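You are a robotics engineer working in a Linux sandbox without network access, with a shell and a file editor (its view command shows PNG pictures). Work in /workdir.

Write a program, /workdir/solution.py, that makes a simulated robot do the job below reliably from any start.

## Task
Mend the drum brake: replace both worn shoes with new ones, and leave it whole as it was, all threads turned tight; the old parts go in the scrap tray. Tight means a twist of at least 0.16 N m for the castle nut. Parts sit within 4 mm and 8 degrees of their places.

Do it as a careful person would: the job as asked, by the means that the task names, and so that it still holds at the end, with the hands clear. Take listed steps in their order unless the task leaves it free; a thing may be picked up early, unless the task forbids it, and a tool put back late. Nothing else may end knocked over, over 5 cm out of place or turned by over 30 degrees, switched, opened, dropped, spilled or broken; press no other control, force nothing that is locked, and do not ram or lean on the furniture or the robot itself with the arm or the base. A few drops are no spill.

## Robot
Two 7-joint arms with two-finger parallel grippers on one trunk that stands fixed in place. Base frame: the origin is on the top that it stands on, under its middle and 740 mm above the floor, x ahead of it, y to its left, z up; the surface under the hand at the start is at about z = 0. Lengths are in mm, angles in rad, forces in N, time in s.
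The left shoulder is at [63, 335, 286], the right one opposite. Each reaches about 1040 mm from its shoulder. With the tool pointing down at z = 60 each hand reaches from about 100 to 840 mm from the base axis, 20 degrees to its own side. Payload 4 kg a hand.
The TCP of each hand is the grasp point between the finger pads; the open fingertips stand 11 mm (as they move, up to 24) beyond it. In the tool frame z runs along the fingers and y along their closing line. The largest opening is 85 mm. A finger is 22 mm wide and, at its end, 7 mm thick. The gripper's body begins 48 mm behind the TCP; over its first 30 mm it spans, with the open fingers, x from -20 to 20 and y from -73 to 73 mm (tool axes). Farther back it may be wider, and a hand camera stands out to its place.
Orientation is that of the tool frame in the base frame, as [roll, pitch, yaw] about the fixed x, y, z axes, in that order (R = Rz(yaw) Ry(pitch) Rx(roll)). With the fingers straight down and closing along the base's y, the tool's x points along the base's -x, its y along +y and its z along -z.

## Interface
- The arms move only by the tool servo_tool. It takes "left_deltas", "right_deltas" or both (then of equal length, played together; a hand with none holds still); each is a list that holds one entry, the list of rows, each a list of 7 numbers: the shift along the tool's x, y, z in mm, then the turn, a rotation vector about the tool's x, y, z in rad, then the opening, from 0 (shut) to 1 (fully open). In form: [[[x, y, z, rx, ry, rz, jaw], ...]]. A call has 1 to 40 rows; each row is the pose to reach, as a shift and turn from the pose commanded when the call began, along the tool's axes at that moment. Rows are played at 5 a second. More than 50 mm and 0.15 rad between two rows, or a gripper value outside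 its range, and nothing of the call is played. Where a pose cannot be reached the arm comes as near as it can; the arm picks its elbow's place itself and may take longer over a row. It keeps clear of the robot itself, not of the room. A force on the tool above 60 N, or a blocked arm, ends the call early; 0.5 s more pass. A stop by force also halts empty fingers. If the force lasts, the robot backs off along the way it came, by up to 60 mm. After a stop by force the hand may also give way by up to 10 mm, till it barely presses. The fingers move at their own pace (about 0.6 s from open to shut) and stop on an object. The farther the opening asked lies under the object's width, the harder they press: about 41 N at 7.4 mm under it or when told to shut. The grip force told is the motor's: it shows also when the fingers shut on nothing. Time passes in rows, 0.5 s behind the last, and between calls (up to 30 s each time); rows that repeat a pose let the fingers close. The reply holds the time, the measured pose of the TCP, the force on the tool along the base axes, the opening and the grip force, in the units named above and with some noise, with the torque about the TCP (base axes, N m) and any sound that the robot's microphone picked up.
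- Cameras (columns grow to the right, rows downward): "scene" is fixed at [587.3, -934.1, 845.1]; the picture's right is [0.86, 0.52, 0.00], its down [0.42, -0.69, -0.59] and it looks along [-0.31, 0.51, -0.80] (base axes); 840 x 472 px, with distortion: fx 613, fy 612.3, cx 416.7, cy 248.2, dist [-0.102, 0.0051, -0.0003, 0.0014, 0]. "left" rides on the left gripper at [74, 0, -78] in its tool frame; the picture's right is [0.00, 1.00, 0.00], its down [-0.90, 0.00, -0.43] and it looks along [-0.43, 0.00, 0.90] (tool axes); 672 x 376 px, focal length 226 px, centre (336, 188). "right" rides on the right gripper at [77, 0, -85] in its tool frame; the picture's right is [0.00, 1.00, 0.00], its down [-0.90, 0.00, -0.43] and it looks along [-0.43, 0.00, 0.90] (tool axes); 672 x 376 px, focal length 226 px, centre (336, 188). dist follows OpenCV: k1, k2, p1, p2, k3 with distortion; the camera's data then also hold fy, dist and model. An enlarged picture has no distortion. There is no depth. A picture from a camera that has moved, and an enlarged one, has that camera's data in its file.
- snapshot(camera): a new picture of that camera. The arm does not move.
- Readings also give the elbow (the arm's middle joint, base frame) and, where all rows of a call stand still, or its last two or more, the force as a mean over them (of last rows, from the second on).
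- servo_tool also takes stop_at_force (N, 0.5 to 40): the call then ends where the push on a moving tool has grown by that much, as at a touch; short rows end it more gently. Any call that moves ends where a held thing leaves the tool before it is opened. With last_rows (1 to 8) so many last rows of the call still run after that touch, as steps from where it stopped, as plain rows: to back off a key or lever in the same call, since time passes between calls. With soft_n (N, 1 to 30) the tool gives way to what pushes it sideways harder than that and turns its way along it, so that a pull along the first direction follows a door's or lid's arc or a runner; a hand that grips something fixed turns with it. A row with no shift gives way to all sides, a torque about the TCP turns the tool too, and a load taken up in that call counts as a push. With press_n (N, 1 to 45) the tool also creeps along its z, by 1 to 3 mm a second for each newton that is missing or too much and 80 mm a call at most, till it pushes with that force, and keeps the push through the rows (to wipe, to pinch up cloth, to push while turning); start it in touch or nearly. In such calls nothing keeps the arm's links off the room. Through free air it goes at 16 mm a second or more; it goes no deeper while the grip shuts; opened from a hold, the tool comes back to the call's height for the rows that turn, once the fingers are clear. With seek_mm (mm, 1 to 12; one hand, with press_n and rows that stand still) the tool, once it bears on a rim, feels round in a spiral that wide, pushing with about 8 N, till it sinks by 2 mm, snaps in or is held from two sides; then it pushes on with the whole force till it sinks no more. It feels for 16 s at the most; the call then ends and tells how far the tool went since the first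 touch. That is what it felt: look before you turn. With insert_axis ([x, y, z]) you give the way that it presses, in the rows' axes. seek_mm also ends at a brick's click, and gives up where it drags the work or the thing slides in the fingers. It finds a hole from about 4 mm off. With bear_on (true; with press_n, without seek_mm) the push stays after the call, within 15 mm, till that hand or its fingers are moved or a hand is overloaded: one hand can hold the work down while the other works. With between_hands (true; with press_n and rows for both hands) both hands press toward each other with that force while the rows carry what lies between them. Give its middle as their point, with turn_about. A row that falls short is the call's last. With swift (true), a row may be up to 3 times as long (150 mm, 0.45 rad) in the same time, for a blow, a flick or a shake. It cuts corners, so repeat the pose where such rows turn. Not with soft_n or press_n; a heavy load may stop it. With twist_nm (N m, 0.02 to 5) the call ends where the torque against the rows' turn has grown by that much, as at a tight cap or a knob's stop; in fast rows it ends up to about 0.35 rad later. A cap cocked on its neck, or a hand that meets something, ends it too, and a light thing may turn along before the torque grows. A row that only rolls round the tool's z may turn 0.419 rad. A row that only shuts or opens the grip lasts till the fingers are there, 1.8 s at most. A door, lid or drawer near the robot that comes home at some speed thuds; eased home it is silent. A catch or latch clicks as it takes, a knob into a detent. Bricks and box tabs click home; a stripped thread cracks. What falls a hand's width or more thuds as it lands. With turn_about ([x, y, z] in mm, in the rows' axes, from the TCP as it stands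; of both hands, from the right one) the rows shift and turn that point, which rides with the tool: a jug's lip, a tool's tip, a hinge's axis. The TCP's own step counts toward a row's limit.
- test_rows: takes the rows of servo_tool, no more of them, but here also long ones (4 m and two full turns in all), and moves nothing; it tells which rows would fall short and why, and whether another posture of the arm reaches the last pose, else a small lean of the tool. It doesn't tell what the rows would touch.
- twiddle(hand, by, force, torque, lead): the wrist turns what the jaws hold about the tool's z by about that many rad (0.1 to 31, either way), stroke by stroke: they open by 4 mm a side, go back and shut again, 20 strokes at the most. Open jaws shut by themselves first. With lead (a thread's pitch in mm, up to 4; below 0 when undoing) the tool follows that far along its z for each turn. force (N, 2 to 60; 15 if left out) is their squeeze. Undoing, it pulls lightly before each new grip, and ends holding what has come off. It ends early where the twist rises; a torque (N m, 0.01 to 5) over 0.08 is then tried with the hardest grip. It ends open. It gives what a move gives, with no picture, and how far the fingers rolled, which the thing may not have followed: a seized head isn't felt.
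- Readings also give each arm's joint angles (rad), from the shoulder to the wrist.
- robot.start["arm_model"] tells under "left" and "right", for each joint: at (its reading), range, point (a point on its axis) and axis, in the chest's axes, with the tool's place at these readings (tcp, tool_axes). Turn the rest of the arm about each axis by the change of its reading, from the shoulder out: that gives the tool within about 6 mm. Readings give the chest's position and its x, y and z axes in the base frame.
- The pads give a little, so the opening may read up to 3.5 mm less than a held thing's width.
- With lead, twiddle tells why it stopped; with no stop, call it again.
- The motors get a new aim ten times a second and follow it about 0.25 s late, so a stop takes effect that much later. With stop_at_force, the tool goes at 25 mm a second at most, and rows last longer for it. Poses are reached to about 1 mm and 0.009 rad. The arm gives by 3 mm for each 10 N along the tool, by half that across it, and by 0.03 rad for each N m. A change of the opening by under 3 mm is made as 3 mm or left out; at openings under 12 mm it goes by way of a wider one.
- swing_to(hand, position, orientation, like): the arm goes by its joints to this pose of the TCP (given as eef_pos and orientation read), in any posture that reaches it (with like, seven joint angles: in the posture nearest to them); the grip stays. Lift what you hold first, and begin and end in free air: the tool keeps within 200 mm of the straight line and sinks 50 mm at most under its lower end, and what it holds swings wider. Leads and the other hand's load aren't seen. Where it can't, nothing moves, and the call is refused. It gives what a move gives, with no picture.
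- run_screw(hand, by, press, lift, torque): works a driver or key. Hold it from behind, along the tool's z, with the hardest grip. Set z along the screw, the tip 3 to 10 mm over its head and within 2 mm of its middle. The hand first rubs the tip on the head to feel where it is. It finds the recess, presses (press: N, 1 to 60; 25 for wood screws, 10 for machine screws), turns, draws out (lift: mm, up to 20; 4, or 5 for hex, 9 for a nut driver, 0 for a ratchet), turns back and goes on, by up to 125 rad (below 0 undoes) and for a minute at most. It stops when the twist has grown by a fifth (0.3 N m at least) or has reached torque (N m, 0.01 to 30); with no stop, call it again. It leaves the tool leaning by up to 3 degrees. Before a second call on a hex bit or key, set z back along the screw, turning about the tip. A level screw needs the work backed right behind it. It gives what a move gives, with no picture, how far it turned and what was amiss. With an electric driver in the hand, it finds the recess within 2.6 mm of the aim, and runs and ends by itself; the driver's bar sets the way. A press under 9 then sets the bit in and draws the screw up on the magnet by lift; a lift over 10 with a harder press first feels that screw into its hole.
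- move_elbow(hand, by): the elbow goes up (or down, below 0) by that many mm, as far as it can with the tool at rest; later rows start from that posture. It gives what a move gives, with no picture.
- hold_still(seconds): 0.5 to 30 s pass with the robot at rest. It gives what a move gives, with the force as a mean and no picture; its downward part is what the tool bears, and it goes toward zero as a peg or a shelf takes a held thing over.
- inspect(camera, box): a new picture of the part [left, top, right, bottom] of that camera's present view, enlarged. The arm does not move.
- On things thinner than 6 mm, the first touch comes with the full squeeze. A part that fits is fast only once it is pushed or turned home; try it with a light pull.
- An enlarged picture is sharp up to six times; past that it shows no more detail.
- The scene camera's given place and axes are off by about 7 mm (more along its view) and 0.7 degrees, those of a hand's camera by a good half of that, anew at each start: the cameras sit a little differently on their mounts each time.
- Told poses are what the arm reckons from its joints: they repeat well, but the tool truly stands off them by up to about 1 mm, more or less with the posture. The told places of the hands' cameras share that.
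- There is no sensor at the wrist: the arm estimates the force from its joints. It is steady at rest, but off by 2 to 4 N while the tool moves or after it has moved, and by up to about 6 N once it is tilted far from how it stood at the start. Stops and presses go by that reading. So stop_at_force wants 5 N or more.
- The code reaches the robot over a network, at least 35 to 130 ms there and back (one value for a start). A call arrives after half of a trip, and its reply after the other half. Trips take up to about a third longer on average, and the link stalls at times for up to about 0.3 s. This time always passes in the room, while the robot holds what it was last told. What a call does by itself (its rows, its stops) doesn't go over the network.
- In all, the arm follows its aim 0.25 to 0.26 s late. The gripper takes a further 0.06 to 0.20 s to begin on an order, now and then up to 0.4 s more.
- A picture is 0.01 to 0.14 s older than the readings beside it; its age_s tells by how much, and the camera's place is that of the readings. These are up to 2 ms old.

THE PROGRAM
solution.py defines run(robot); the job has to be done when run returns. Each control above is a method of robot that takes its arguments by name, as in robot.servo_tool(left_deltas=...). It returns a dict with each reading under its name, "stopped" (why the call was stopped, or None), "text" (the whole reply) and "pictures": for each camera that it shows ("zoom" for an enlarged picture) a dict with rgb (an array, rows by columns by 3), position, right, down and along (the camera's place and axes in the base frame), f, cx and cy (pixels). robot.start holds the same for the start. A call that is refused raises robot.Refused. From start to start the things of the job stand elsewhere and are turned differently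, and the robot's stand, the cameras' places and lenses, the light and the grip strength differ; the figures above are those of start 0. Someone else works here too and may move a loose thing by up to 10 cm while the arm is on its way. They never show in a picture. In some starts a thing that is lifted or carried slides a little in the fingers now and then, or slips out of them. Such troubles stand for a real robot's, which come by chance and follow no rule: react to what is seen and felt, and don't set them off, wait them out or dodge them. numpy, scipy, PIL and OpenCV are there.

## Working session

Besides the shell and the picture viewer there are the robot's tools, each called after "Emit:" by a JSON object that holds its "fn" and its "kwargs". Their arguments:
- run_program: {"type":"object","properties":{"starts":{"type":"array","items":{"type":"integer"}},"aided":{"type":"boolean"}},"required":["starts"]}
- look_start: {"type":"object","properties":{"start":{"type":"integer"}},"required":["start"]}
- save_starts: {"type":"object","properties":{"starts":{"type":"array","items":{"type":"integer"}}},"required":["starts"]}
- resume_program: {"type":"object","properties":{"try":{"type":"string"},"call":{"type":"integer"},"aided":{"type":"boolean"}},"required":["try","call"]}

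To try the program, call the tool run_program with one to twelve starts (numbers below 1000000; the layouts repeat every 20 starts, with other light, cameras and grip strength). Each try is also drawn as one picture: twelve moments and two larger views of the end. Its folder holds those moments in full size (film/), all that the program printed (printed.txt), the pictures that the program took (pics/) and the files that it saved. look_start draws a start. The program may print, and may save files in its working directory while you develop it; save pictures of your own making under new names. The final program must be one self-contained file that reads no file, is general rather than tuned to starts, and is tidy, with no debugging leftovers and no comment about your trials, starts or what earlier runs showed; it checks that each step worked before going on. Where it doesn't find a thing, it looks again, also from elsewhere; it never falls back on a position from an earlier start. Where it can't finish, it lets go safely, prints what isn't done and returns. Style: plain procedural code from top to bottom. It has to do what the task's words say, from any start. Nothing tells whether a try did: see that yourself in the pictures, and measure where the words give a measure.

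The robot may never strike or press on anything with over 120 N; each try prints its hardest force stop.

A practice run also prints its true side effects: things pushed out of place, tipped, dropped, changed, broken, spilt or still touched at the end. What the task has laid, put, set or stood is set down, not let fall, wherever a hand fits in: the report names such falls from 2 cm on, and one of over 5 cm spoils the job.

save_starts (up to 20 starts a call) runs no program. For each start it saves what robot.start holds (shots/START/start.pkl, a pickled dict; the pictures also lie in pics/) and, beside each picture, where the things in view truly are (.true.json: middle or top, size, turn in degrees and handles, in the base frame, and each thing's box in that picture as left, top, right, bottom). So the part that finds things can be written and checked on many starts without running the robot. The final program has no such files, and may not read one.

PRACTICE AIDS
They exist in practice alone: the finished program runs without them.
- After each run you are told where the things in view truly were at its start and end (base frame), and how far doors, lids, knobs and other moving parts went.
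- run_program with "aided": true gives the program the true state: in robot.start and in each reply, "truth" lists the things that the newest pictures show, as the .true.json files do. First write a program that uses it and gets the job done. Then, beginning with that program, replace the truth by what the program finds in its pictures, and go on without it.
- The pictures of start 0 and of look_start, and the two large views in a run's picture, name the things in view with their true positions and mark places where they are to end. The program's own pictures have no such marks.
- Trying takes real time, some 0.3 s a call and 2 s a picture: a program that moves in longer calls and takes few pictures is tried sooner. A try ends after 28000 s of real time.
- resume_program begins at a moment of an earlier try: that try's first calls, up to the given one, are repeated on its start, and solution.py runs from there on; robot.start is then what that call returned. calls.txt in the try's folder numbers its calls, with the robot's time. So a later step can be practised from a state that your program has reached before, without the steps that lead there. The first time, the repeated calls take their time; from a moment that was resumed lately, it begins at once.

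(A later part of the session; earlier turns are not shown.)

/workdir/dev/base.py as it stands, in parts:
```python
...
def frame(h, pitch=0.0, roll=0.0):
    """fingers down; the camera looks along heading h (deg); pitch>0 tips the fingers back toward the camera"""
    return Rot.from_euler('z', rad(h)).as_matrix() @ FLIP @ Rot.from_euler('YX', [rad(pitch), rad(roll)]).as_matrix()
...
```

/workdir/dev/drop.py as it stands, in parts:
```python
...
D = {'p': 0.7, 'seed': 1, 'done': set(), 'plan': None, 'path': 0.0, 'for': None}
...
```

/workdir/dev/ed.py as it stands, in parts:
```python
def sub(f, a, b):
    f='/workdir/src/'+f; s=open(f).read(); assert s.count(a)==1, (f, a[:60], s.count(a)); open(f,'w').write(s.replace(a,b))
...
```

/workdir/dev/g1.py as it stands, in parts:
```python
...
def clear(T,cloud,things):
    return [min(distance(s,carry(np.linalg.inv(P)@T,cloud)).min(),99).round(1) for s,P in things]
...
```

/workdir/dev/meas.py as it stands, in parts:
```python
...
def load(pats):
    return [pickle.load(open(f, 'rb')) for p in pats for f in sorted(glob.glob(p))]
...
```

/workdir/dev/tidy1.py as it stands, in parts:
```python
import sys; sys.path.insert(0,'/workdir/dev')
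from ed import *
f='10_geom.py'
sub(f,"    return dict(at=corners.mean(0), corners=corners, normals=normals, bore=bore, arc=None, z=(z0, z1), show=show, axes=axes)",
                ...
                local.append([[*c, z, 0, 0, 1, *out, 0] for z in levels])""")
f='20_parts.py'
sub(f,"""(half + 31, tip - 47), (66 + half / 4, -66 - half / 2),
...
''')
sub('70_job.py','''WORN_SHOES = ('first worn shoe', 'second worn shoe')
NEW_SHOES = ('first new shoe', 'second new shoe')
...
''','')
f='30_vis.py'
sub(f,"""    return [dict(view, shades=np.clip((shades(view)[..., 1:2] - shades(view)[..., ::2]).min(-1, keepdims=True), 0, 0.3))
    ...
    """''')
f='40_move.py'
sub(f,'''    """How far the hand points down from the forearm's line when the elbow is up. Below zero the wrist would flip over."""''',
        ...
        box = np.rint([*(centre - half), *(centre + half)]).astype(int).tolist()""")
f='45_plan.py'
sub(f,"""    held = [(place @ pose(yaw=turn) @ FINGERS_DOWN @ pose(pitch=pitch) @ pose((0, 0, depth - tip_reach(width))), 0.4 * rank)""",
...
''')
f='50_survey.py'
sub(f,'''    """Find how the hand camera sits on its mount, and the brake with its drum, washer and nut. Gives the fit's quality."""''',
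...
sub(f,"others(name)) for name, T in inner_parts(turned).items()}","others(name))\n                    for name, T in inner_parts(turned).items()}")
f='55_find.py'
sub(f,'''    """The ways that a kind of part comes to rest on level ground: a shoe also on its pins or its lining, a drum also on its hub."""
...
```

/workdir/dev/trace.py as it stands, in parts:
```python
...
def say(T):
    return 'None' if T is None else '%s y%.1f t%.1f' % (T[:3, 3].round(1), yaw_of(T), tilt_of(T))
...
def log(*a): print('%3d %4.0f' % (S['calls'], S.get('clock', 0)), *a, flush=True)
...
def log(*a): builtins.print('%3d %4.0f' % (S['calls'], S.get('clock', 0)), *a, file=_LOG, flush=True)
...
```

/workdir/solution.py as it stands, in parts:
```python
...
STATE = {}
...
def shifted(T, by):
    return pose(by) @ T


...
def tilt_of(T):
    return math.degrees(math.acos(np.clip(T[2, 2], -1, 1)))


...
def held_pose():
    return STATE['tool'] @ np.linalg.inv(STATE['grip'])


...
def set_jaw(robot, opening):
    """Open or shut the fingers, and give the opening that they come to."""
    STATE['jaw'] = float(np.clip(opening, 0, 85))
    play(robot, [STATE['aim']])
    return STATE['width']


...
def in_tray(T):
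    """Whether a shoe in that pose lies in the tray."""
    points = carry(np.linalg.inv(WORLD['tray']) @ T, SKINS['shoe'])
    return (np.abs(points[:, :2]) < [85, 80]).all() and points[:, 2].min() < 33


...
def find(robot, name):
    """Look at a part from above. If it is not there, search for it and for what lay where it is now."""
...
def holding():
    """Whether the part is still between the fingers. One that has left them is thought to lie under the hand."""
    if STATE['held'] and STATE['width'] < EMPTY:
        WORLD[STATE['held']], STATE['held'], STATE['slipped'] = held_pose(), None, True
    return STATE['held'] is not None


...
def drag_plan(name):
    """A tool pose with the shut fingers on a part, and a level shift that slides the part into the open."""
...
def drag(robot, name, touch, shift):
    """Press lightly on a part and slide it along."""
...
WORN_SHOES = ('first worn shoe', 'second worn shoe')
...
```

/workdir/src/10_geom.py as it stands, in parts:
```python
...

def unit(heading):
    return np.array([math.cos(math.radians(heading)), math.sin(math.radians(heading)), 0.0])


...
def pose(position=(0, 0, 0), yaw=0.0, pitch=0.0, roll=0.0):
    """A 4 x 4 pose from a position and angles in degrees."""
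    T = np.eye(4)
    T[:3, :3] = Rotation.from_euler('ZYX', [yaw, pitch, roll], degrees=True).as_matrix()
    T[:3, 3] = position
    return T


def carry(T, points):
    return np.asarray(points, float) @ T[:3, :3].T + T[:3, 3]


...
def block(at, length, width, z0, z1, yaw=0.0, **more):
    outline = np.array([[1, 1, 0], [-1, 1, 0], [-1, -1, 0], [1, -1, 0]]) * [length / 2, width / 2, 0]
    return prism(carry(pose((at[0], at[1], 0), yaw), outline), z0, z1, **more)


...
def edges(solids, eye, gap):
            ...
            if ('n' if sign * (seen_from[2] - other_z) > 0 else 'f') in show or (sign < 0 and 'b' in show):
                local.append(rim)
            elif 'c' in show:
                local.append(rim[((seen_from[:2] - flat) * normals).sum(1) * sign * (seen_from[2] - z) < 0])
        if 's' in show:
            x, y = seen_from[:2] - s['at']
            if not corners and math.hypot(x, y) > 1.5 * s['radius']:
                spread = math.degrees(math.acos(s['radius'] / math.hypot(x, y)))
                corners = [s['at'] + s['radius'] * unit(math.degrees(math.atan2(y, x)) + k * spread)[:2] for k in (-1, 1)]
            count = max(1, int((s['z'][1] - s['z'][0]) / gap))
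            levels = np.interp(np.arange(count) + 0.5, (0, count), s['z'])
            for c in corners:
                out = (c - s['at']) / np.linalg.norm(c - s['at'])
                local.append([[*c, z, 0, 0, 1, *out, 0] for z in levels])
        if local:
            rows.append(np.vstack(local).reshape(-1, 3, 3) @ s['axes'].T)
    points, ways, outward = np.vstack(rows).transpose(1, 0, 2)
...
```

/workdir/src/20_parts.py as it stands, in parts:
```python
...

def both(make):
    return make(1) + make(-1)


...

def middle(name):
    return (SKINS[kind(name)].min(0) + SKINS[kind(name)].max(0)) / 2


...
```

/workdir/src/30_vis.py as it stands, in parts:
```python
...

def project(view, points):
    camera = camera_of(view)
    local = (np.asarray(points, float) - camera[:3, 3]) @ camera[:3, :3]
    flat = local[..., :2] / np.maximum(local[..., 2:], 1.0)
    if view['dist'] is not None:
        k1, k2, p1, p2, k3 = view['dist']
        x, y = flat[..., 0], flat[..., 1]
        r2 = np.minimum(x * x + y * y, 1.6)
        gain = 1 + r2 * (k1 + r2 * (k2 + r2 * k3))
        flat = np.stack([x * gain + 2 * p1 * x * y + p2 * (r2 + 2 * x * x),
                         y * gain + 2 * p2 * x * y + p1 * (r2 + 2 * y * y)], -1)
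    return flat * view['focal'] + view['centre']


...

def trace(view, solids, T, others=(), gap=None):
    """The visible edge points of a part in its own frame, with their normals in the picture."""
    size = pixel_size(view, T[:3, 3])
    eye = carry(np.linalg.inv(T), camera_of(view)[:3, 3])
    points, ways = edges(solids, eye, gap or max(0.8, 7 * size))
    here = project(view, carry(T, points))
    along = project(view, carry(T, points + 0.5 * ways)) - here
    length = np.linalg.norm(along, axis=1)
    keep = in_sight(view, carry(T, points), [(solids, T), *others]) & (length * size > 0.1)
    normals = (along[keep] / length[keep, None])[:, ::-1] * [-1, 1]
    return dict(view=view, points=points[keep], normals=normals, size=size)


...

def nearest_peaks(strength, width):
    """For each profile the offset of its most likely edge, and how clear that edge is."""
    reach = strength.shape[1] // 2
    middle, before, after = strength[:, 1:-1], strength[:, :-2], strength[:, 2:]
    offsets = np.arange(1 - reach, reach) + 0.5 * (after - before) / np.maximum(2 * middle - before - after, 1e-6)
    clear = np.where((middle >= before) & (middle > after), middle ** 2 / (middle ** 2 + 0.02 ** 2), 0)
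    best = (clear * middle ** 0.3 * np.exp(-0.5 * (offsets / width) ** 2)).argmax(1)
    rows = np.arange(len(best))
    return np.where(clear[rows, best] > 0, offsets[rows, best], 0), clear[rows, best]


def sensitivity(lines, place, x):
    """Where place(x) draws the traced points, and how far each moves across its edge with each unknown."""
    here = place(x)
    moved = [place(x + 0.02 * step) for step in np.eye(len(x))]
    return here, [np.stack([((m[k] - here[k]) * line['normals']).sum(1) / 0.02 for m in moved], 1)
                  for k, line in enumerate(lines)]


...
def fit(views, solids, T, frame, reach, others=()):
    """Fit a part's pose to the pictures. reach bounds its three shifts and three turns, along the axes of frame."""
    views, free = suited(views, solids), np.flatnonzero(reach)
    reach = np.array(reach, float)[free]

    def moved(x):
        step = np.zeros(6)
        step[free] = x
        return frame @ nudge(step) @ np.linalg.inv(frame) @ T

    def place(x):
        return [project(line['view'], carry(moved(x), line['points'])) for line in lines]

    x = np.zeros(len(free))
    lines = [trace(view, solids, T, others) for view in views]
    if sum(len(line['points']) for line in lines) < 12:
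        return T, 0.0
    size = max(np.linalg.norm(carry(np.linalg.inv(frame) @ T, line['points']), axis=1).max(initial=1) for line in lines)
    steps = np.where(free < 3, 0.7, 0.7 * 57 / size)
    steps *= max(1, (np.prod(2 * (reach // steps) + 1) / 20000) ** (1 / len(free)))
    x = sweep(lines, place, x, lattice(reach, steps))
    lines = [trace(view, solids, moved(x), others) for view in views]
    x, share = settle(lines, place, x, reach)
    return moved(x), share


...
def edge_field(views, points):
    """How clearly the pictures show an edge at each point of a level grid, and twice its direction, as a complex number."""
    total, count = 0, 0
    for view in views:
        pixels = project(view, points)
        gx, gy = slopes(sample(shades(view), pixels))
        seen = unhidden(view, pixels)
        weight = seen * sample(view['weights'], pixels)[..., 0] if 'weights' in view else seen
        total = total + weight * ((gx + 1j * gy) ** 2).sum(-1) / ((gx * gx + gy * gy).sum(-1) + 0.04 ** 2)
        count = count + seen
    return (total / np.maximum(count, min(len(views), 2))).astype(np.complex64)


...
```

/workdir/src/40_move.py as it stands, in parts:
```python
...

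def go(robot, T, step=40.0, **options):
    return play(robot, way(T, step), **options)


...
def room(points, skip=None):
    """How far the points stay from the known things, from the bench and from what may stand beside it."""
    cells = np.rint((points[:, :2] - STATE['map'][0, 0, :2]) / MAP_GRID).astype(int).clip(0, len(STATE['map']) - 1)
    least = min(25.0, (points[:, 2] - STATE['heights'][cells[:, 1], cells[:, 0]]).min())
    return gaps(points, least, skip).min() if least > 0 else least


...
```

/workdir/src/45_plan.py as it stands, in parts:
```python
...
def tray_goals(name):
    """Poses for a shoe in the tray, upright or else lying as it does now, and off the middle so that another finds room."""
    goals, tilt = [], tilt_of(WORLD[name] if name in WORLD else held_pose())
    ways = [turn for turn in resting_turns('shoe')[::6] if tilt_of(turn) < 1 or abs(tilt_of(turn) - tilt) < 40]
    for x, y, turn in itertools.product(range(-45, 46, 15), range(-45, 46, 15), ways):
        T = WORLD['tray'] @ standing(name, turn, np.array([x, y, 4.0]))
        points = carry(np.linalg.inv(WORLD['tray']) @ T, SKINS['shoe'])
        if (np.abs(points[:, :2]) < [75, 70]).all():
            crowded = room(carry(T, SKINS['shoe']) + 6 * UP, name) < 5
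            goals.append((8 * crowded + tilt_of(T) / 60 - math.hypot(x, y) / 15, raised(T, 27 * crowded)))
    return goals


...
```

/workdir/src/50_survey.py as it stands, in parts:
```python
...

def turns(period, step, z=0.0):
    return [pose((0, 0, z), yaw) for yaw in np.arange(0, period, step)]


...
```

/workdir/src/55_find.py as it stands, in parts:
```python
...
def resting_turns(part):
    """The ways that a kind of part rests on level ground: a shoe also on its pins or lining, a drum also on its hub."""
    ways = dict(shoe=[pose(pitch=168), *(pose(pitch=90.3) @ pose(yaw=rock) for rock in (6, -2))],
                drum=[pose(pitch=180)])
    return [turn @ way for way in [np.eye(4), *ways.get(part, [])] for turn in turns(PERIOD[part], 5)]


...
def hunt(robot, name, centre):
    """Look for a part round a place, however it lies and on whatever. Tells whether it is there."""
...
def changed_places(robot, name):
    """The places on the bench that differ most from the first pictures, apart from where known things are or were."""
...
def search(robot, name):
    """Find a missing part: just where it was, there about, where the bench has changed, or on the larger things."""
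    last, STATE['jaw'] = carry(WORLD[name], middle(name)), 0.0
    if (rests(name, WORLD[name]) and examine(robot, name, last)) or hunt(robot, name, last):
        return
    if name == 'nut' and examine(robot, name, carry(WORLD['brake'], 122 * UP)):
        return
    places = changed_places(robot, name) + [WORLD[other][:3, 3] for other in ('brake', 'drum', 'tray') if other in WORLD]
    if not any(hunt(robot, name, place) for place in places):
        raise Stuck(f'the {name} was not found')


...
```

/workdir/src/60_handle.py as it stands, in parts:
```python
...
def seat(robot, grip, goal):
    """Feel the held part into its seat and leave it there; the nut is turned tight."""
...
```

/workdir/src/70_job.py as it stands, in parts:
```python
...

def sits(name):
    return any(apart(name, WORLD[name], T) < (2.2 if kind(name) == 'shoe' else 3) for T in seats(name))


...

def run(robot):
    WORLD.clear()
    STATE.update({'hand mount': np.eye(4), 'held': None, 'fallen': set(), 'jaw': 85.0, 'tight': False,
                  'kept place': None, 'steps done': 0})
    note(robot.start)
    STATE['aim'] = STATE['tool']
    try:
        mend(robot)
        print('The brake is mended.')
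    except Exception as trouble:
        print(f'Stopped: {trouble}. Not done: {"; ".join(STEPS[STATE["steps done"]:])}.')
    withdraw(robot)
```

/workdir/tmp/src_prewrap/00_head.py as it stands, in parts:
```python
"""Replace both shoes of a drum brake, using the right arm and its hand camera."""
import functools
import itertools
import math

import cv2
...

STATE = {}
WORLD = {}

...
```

```bash
cd /workdir && python3 - <<'E'
import sys,re; sys.path.insert(0,'/workdir/dev')
from ed import *
sub('10_geom.py',"""                corners = [s['at'] + s['radius'] * unit(math.degrees(math.atan2(y, x)) + k * spread)[:2] for k in (-1, 1)]""",
"""                towards = math.degrees(math.atan2(y, x))
                corners = [s['at'] + s['radius'] * unit(towards + k * spread)[:2] for k in (-1, 1)]""")
sub('30_vis.py','''    """How clearly the pictures show an edge at each point of a level grid, and twice its direction, as a complex number."""''',
'''    """For each point of a level grid a complex number: how clearly an edge shows there, and twice its direction."""''')
sub('45_plan.py','''    """Poses for a shoe in the tray, upright or else lying as it does now, and off the middle so that another finds room."""''',
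'''    """Poses for a shoe in the tray, upright or lying as it does now, and off the middle so that another finds room."""''')
sub('55_find.py',"""    places = changed_places(robot, name) + [WORLD[other][:3, 3] for other in ('brake', 'drum', 'tray') if other in WORLD]
    if not any(hunt(robot, name, place) for place in places):""","""    large = [WORLD[other][:3, 3] for other in ('brake', 'drum', 'tray') if other in WORLD]
    if not any(hunt(robot, name, place) for place in changed_places(robot, name) + large):""")
sub('10_geom.py',"    outline = np.array([[1, 1, 0]","    corners = np.array([[1, 1, 0]"); sub('10_geom.py',"yaw), outline), z0","yaw), corners), z0")
s=open('src/30_vis.py').read()
i,j=s.index('def nearest_peaks'),s.index('def sensitivity'); s=s[:i]+s[i:j].replace('middle','here')+s[j:]
s=s.replace('others=()','things=()').replace('*others])','*things])').replace('T, others) for','T, things) for').replace('moved(x), others)','moved(x), things)')
s=s.replace("def trace(view, solids, T, things=(), gap=None):","def trace(view, solids, T, things=()):").replace("gap or max(0.8, 7 * size)","max(0.8, 7 * size)")
open('src/30_vis.py','w').write(s)
sub('55_find.py',"turn @ way for way in [np","turn @ lying for lying in [np")
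def doc(f,head,text): sub(f,head+'\n',head+'\n    """'+text+'"""\n')
doc('10_geom.py','def unit(heading):','The level unit vector with a heading in degrees.')
doc('10_geom.py','def carry(T, points):',"Points given in the frame of a pose, in the frame that the pose is given in.")
doc('20_parts.py','def both(make):','The solids that make gives for the sides 1 and -1.')
doc('20_parts.py','def middle(name):',"The middle of a part's extent, in its own frame.")
doc('30_vis.py','def project(view, points):','The pixels at which a picture shows the points.')
doc('40_move.py','def go(robot, T, step=40.0, **options):','Move the hand straight to a pose. Gives why it stopped early, or None.')
doc('70_job.py','def sits(name):','Whether a part was last seen on its seat.')
doc('70_job.py','def run(robot):','Mend the brake, or say what is left to do. Either way the hand ends empty and clear.')
sub('50_survey.py','def turns(period, step, z=0.0):\n    return [pose((0, 0, z), yaw) for','def turns(period, step):\n    return [pose(yaw=yaw) for')
sub('00_head.py','''"""Replace both shoes of a drum brake, using the right arm and its hand camera."""''','''"""Replace both shoes of a drum brake, using the right arm and its hand camera.

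Each part has a model made of simple solids. Its edges are fitted to the pictures to find the part, and its volume
serves to plan grips and paths. Lengths are in mm, angles in degrees, and poses are 4 x 4 matrices in the base frame.
"""''')
sub('00_head.py','STATE = {}\nWORLD = {}','STATE = {}  # the arm, the map of the bench and the progress of the job\nWORLD = {}  # the pose of each known thing that is not in the hand')
E
python3 dev/lint.py | head -3; cat src/*.py | awk 'length>120' | wc -l; cat > dev/cmp.py <<'E'
import glob,pickle,numpy as np
def mod(d):
    g={}; exec(''.join(open(f).read() for f in sorted(glob.glob(d+'/*.py'))),g); return g
A,B=mod('/workdir/tmp/src_prewrap'),mod('/workdir/src')
print({k:np.allclose(A['SKINS'][k],B['SKINS'][k]) for k in A['SKINS']})
print({k:all(all(np.allclose(a[x],b[x]) for x in a) for a,b in zip(A['GRIPS'][k],B['GRIPS'][k])) and len(A['GRIPS'][k])==len(B['GRIPS'][k]) for k in A['GRIPS']})
out=[]
for g in (A,B):
    R=[]
    for f,name in (('s033','nut'),('s071','drum'),('s092','first spring'),('s127','first worn shoe')):
        W,St=pickle.load(open('/workdir/runs/036_start239/%s.pkl'%f,'rb')); g['WORLD'].clear(); g['WORLD'].update(W); g['STATE'].update(St)
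        g['STATE']['map']=g['ground_grid'](St['first world']['brake'][:3,3],len(St['inland'])-1,2.0)
        r=g['choose'](name,g['bench_goals'](name),False); R+=[r[0]['pose'],r[1]]
    g['WORLD']['nut']=g['pose']((260,-550,15.8),10,180); r=g['choose']('nut',g['bench_goals']('nut'),False); R+=[r[0]['pose'],r[1]]
    R.append(g['drag_plan']('nut')[0]); print(g['in_the_way']('nut'))
    V=[pickle.load(open('/workdir/runs/036_start239/v%03d.pkl'%k,'rb')) for k in range(1,9)]
    g['WORLD'].pop('leaflet'); g['find_leaflet'](V[:4]); R.append(g['WORLD']['leaflet'])
    R.append(np.resize(g['dark_places'](V[:4],W['brake'][:3,3],124),(4,4)))
    g['calibrate'](V,W['brake']); R.append(g['STATE']['hand mount'])
    out.append(np.array(R))
print(np.abs(out[0]-out[1]).max((1,2)))
E
python3 dev/cmp.py
```

```text
unused top: ['run']
run UNDEFINED {'trouble'}
no docstring: ['wrap', 'shifted', 'raised', 'yaw_of', 'tilt_of', 'levelled', 'block', 'hexagon', 'kind', 'shape', 'held_pose', 'gap_between', 'lattice', 'camera_of', 'blur', 'slopes', 'best_of', 'wrist_of', 'turns', 'on_spindle'] 1859
0
{'brake': True, 'shoe': True, 'spring': True, 'drum': True, 'washer': True, 'nut': True, 'tray': True, 'leaflet': True, 'arm': True}
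{'nut': True, 'washer': True, 'drum': True, 'spring': True, 'shoe': True}
['washer']
['washer']
[0. 0. 0. 0. 0. 0. 0. 0. 0. 0. 0. 0. 0. 0.]
```

```bash
cd /workdir && cat > dev/turned2.py <<'E'

D.update(p=0.4, seed=11)
_scrap = scrap
def scrap(robot, name):
    if name == WORN_SHOES[1] and not D.get('tested'):
        D['tested'] = True; x = D['rng'].random()
        if x < 0.35:
            log('  ** tray belief shifted')
            for n in ('tray', WORN_SHOES[0]): WORLD[n] = shifted(WORLD[n], (40, 35, 0))
        part = D['rng'].choice(['nut', 'washer', 'first spring']); before = WORLD[part]; c = drag_plan(part)
        if c:
            drag(robot, part, *c); find(robot, part); log('  ** dragged', part, c[1].round(), (WORLD[part] - before)[:3, 3].round(), 't%.0f' % tilt_of(WORLD[part]))
    _scrap(robot, name)
_set_down = set_down
def set_down(robot, grip, goal, goals):
    name = STATE['held']
    if 'worn' in name and goal is not None and in_tray(goal) and name not in D and D.setdefault(name, D['rng'].random()) < 0.35:
        set_jaw(robot, STATE['width'] + 9); set_jaw(robot, 0); log('  DROP over tray', name, say(held_pose())); holding(); return
    _set_down(robot, grip, goal, goals)
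E
cat src/*.py dev/trace.py dev/drop.py dev/turned2.py > solution.py && python3 -c "import ast;ast.parse(open('solution.py').read())"
```

```text
(no output)
```

Emit:
{"fn": "run_program", "kwargs": {"starts": [200,202,203,205,207,209,210,215], "aided": true}}

```text
start 200: the program ran to its end; ended at 2922 s after 759 calls; force stops 0; side effects: none; picture: runs/040_start200/film.png
truly, at the start (base frame, mm): new brake shoe middle [514.0, -534.0, 14.0], turned -74.0 degrees; new brake shoe middle [381.0, -604.0, 14.0], turned 57.0 degrees; brake drum middle [297.0, -396.0, 74.0], turned -45.0 degrees; thick brass washer middle [297.0, -396.0, 104.0], turned -45.0 degrees; castle nut middle [297.0, -396.0, 114.0], turned -45.0 degrees; scrap tray top [159.0, -138.0, 4.0], turned -45.0 degrees; leaflet middle [519.0, -146.0, 133.0], turned -41.0 degrees; cork friction disc middle [552.0, -771.0, 28.0], turned -36.0 degrees; cork friction disc middle [658.0, -665.0, 28.0], turned -22.0 degrees
truly, at the end (base frame, mm): new brake shoe middle [274.0, -373.0, 59.0], turned 135.0 degrees; brake drum middle [297.0, -396.0, 74.0], turned -45.0 degrees; thick brass washer middle [298.0, -396.0, 104.0], turned 38.0 degrees; castle nut middle [297.0, -396.0, 115.0], turned 133.0 degrees; worn shoe middle [139.0, -116.0, 17.0], turned 106.0 degrees; worn shoe middle [191.0, -169.0, 18.0], turned 136.0 degrees; scrap tray top [159.0, -138.0, 4.0], turned -45.0 degrees; leaflet middle [519.0, -146.0, 133.0], turned -41.0 degrees; scrap tray middle [159.0, -138.0, 18.0], turned -45.0 degrees
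The brake is mended.

start 202: the program ran to its end; ended at 2885 s after 737 calls; force stops 0; side effects: none; picture: runs/040_start202/film.png
truly, at the start (base frame, mm): new brake shoe middle [272.0, -531.0, 14.0], turned 80.0 degrees; new brake shoe middle [433.0, -507.0, 14.0], turned 26.0 degrees; brake drum middle [297.0, -396.0, 74.0], turned -45.0 degrees; thick brass washer middle [297.0, -396.0, 104.0], turned -45.0 degrees; castle nut middle [297.0, -396.0, 114.0], turned -45.0 degrees; scrap tray top [159.0, -138.0, 4.0], turned -45.0 degrees; leaflet middle [495.0, -94.0, 133.0], turned -48.0 degrees
truly, at the end (base frame, mm): new brake shoe middle [321.0, -419.0, 59.0], turned -45.0 degrees; new brake shoe middle [273.0, -373.0, 59.0], turned 135.0 degrees; brake drum middle [297.0, -396.0, 74.0], turned -45.0 degrees; thick brass washer middle [297.0, -396.0, 104.0], turned 26.0 degrees; castle nut middle [297.0, -396.0, 114.0], turned 5.0 degrees; worn shoe middle [128.0, -106.0, 18.0], turned -45.0 degrees; worn shoe middle [191.0, -169.0, 18.0], turned 135.0 degrees; scrap tray top [160.0, -138.0, 4.0], turned -45.0 degrees; leaflet middle [495.0, -94.0, 133.0], turned -48.0 degrees; scrap tray middle [160.0, -138.0, 18.0], turned -45.0 degrees
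The brake is mended.

start 203: the program ran to its end; ended at 2062 s after 517 calls; force stops 0; side effects: none; picture: runs/040_start203/film.png
truly, at the start (base frame, mm): new brake shoe middle [454.0, -372.0, 14.0], turned 55.0 degrees; new brake shoe middle [339.0, -619.0, 14.0], turned 31.0 degrees; brake drum middle [297.0, -396.0, 74.0], turned -45.0 degrees; thick brass washer middle [297.0, -396.0, 104.0], turned -45.0 degrees; castle nut middle [297.0, -396.0, 114.0], turned -45.0 degrees; scrap tray top [159.0, -138.0, 4.0], turned -45.0 degrees; leaflet middle [585.0, -196.0, 133.0], turned -42.0 degrees
truly, at the end (base frame, mm): new brake shoe middle [274.0, -373.0, 59.0], turned 135.0 degrees; new brake shoe middle [320.0, -420.0, 59.0], turned -45.0 degrees; brake drum middle [297.0, -396.0, 74.0], turned -45.0 degrees; thick brass washer middle [297.0, -396.0, 104.0], turned -141.0 degrees; castle nut middle [297.0, -396.0, 115.0], turned -107.0 degrees; worn shoe middle [129.0, -106.0, 18.0], turned -44.0 degrees; worn shoe middle [191.0, -169.0, 18.0], turned 135.0 degrees; scrap tray top [160.0, -139.0, 4.0], turned -45.0 degrees; scrap tray middle [160.0, -139.0, 18.0], turned -45.0 degrees; leaflet middle [585.0, -196.0, 133.0], turned -42.0 degrees
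The brake is mended.

start 205: the program ran to its end; ended at 2027 s after 501 calls; force stops 0; side effects: none; picture: runs/040_start205/film.png
truly, at the start (base frame, mm): new brake shoe middle [422.0, -544.0, 14.0], turned 136.0 degrees; new brake shoe middle [642.0, -477.0, 14.0], turned 163.0 degrees; brake drum middle [297.0, -396.0, 74.0], turned -45.0 degrees; thick brass washer middle [297.0, -396.0, 104.0], turned -45.0 degrees; castle nut middle [297.0, -396.0, 114.0], turned -45.0 degrees; scrap tray top [159.0, -138.0, 4.0], turned -45.0 degrees; leaflet middle [520.0, -175.0, 133.0], turned -54.0 degrees; cork friction disc middle [552.0, -771.0, 28.0], turned -36.0 degrees; cork friction disc middle [658.0, -665.0, 28.0], turned -22.0 degrees
truly, at the end (base frame, mm): new brake shoe middle [274.0, -373.0, 59.0], turned 135.0 degrees; new brake shoe middle [321.0, -419.0, 59.0], turned -45.0 degrees; brake drum middle [298.0, -396.0, 74.0], turned -45.0 degrees; thick brass washer middle [298.0, -396.0, 104.0], turned -44.0 degrees; castle nut middle [297.0, -396.0, 115.0], turned -167.0 degrees; worn shoe middle [191.0, -172.0, 18.0], turned 135.0 degrees; worn shoe middle [127.0, -127.0, 18.0], turned 165.0 degrees; scrap tray top [159.0, -138.0, 4.0], turned -45.0 degrees; leaflet middle [520.0, -175.0, 133.0], turned -54.0 degrees; scrap tray middle [159.0, -138.0, 18.0], turned -45.0 degrees
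The brake is mended.

start 207: the program ran to its end; ended at 2365 s after 594 calls; force stops 0; side effects: none; picture: runs/040_start207/film.png
truly, at the start (base frame, mm): new brake shoe middle [498.0, -555.0, 14.0], turned 100.0 degrees; new brake shoe middle [514.0, -739.0, 14.0], turned -94.0 degrees; brake drum middle [368.0, -467.0, 74.0], turned -45.0 degrees; thick brass washer middle [368.0, -467.0, 104.0], turned -45.0 degrees; castle nut middle [368.0, -467.0, 114.0], turned -45.0 degrees; scrap tray top [230.0, -209.0, 4.0], turned -45.0 degrees; leaflet middle [496.0, -135.0, 133.0], turned -32.0 degrees
truly, at the end (base frame, mm): new brake shoe middle [391.0, -490.0, 59.0], turned -45.0 degrees; new brake shoe middle [345.0, -444.0, 59.0], turned 135.0 degrees; brake drum middle [368.0, -466.0, 74.0], turned -47.0 degrees; thick brass washer middle [368.0, -467.0, 104.0], turned -75.0 degrees; castle nut middle [368.0, -467.0, 114.0], turned -55.0 degrees; worn shoe middle [198.0, -176.0, 18.0], turned -45.0 degrees; worn shoe middle [264.0, -242.0, 18.0], turned 135.0 degrees; scrap tray top [230.0, -209.0, 4.0], turned -45.0 degrees; leaflet middle [496.0, -135.0, 133.0], turned -32.0 degrees; scrap tray middle [230.0, -209.0, 18.0], turned -45.0 degrees
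The brake is mended.

start 209: the program ran to its end; ended at 3410 s after 893 calls; force stops 0; side effects: none; picture: runs/040_start209/film.png
truly, at the start (base frame, mm): new brake shoe middle [300.0, -542.0, 14.0], turned -88.0 degrees; new brake shoe middle [399.0, -647.0, 14.0], turned 128.0 degrees; brake drum middle [297.0, -396.0, 74.0], turned -45.0 degrees; thick brass washer middle [297.0, -396.0, 104.0], turned -45.0 degrees; castle nut middle [297.0, -396.0, 114.0], turned -45.0 degrees; scrap tray top [159.0, -138.0, 4.0], turned -45.0 degrees; leaflet middle [429.0, -89.0, 133.0], turned -40.0 degrees
truly, at the end (base frame, mm): new brake shoe middle [273.0, -372.0, 59.0], turned 136.0 degrees; new brake shoe middle [320.0, -419.0, 59.0], turned -46.0 degrees; brake drum middle [297.0, -396.0, 74.0], turned -45.0 degrees; thick brass washer middle [297.0, -397.0, 104.0], turned -114.0 degrees; castle nut middle [297.0, -396.0, 115.0], turned -48.0 degrees; worn shoe middle [129.0, -107.0, 18.0], turned -45.0 degrees; worn shoe middle [192.0, -169.0, 18.0], turned 136.0 degrees; scrap tray top [160.0, -139.0, 4.0], turned -45.0 degrees; leaflet middle [429.0, -89.0, 133.0], turned -40.0 degrees; scrap tray middle [160.0, -139.0, 18.0], turned -45.0 degrees
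The brake is mended.

start 210: the program ran to its end; ended at 2878 s after 768 calls; force stops 0; side effects: none; picture: runs/040_start210/film.png
truly, at the start (base frame, mm): new brake shoe middle [496.0, -508.0, 14.0], turned -35.0 degrees; new brake shoe middle [329.0, -576.0, 14.0], turned 116.0 degrees; brake drum middle [297.0, -396.0, 74.0], turned -45.0 degrees; thick brass washer middle [297.0, -396.0, 104.0], turned -45.0 degrees; castle nut middle [297.0, -396.0, 114.0], turned -45.0 degrees; leaflet middle [507.0, -121.0, 133.0], turned -49.0 degrees; cork friction disc middle [552.0, -771.0, 28.0], turned -36.0 degrees; cork friction disc middle [658.0, -665.0, 28.0], turned -22.0 degrees
truly, at the end (base frame, mm): new brake shoe middle [274.0, -373.0, 59.0], turned 135.0 degrees; new brake shoe middle [321.0, -420.0, 59.0], turned -45.0 degrees; brake drum middle [297.0, -396.0, 74.0], turned -45.0 degrees; thick brass washer middle [297.0, -395.0, 104.0], turned -92.0 degrees; castle nut middle [297.0, -396.0, 114.0], turned -116.0 degrees; worn shoe middle [127.0, -128.0, 18.0], turned 164.0 degrees; worn shoe middle [193.0, -171.0, 18.0], turned 135.0 degrees; scrap tray top [159.0, -138.0, 4.0], turned -45.0 degrees; leaflet middle [507.0, -121.0, 133.0], turned -49.0 degrees; scrap tray middle [159.0, -138.0, 18.0], turned -45.0 degrees
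The brake is mended.

start 215: the program ran to its end; ended at 3121 s after 791 calls; force stops 0; side effects: none; picture: runs/040_start215/film.png
truly, at the start (base frame, mm): new brake shoe middle [488.0, -490.0, 14.0], turned 85.0 degrees; new brake shoe middle [408.0, -619.0, 14.0], turned -123.0 degrees; brake drum middle [297.0, -396.0, 74.0], turned -45.0 degrees; thick brass washer middle [297.0, -396.0, 104.0], turned -45.0 degrees; castle nut middle [297.0, -396.0, 114.0], turned -45.0 degrees; scrap tray top [159.0, -138.0, 4.0], turned -45.0 degrees; leaflet middle [499.0, -137.0, 133.0], turned -58.0 degrees
truly, at the end (base frame, mm): new brake shoe middle [319.0, -419.0, 59.0], turned -46.0 degrees; brake drum middle [297.0, -396.0, 74.0], turned -45.0 degrees; thick brass washer middle [298.0, -396.0, 104.0], turned 152.0 degrees; castle nut middle [297.0, -396.0, 115.0], turned -108.0 degrees; worn shoe middle [128.0, -106.0, 18.0], turned -45.0 degrees; worn shoe middle [192.0, -170.0, 18.0], turned 136.0 degrees; scrap tray top [160.0, -138.0, 4.0], turned -45.0 degrees; leaflet middle [499.0, -137.0, 133.0], turned -58.0 degrees; scrap tray middle [160.0, -138.0, 18.0], turned -45.0 degrees
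The brake is mended.
```

```bash
cd /workdir; ls; ls runs | tail -5; grep "dragged\|tray belief\|DROP over\|MISSED\|WRONG\|repaired" runs/040*/log.txt | head -80
```

```text
dev
log.txt
mk.sh
mont.py
pics
runs
shots
solution.py
src
start0
tmp
040_start205
040_start207
040_start209
040_start210
040_start215
runs/040_start200/log.txt:225  864   DROP over tray first worn shoe [ 216.4 -196.    43. ] y134.0 t0.3
runs/040_start200/log.txt:271 1048   ** dragged first spring [30.  0.  0.] [27. -0.  0.] t0
runs/040_start202/log.txt:196  804   DROP over tray first worn shoe [ 216.5 -195.4   43.1] y135.4 t0.1
runs/040_start202/log.txt:242  999   ** dragged first spring [30.  0.  0.] [29. -0.  0.] t0
runs/040_start202/log.txt:292 1189   DROP over tray second worn shoe [102.5 -84.3  45.2] y-44.1 t0.1
runs/040_start203/log.txt:153  632   DROP over tray first worn shoe [ 216.4 -194.    43.9] y135.1 t0.1
runs/040_start203/log.txt:199  824   ** dragged nut [30.  0.  0.] [30.  0.  0.] t0
runs/040_start205/log.txt:250 1072   ** dragged nut [30.  0.  0.] [30. -2.  0.] t0
runs/040_start207/log.txt:151  635   ** dragged nut [30.  0.  0.] [30.  1.  0.] t0
runs/040_start207/log.txt:163  671   DROP over tray second worn shoe [ 173.5 -153.8   42.9] y-44.8 t0.2
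runs/040_start209/log.txt:225 1048   ** hunt first worn shoe v57 MISSED [274.0, -373.0, 59.0] 135.0 0
runs/040_start209/log.txt:239 1109   ** repaired [ 261.2 -364.9   21.8] y115.0 t74.5 q 0.23  TRUE d[-7.4  7.6 -1.3] y135.0 t0
runs/040_start209/log.txt:359 1510   DROP over tray first worn shoe [ 217.5 -195.3   43.5] y135.5 t0.1
runs/040_start209/log.txt:405 1702   ** dragged washer [15. 26.  0.] [13. 24.  0.] t0
runs/040_start210/log.txt:307 1187   ** tray belief shifted
runs/040_start210/log.txt:314 1234   ** dragged washer [30.  0.  0.] [28. -1.  0.] t0
runs/040_start215/log.txt:182  721   DROP over tray first worn shoe [ 215.5 -196.2   43.6] y134.7 t0.2
runs/040_start215/log.txt:228  912   ** dragged washer [ 0. 30.  0.] [-1. 28.  0.] t0
```

```bash
cd /workdir; cat src/*.py > solution.py; python3 -c "import ast;ast.parse(open('solution.py').read())"; python3 dev/lint.py; wc -l solution.py; grep -n "truth\|open(\|pickle\|imwrite" solution.py; cp -r src tmp/src_run041
```

```text
unused top: ['run']
run UNDEFINED {'trouble'}
no docstring: ['wrap', 'shifted', 'raised', 'yaw_of', 'tilt_of', 'levelled', 'block', 'hexagon', 'kind', 'shape', 'held_pose', 'gap_between', 'lattice', 'camera_of', 'blur', 'slopes', 'best_of', 'wrist_of', 'turns', 'on_spindle'] 1859
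1858 solution.py
```

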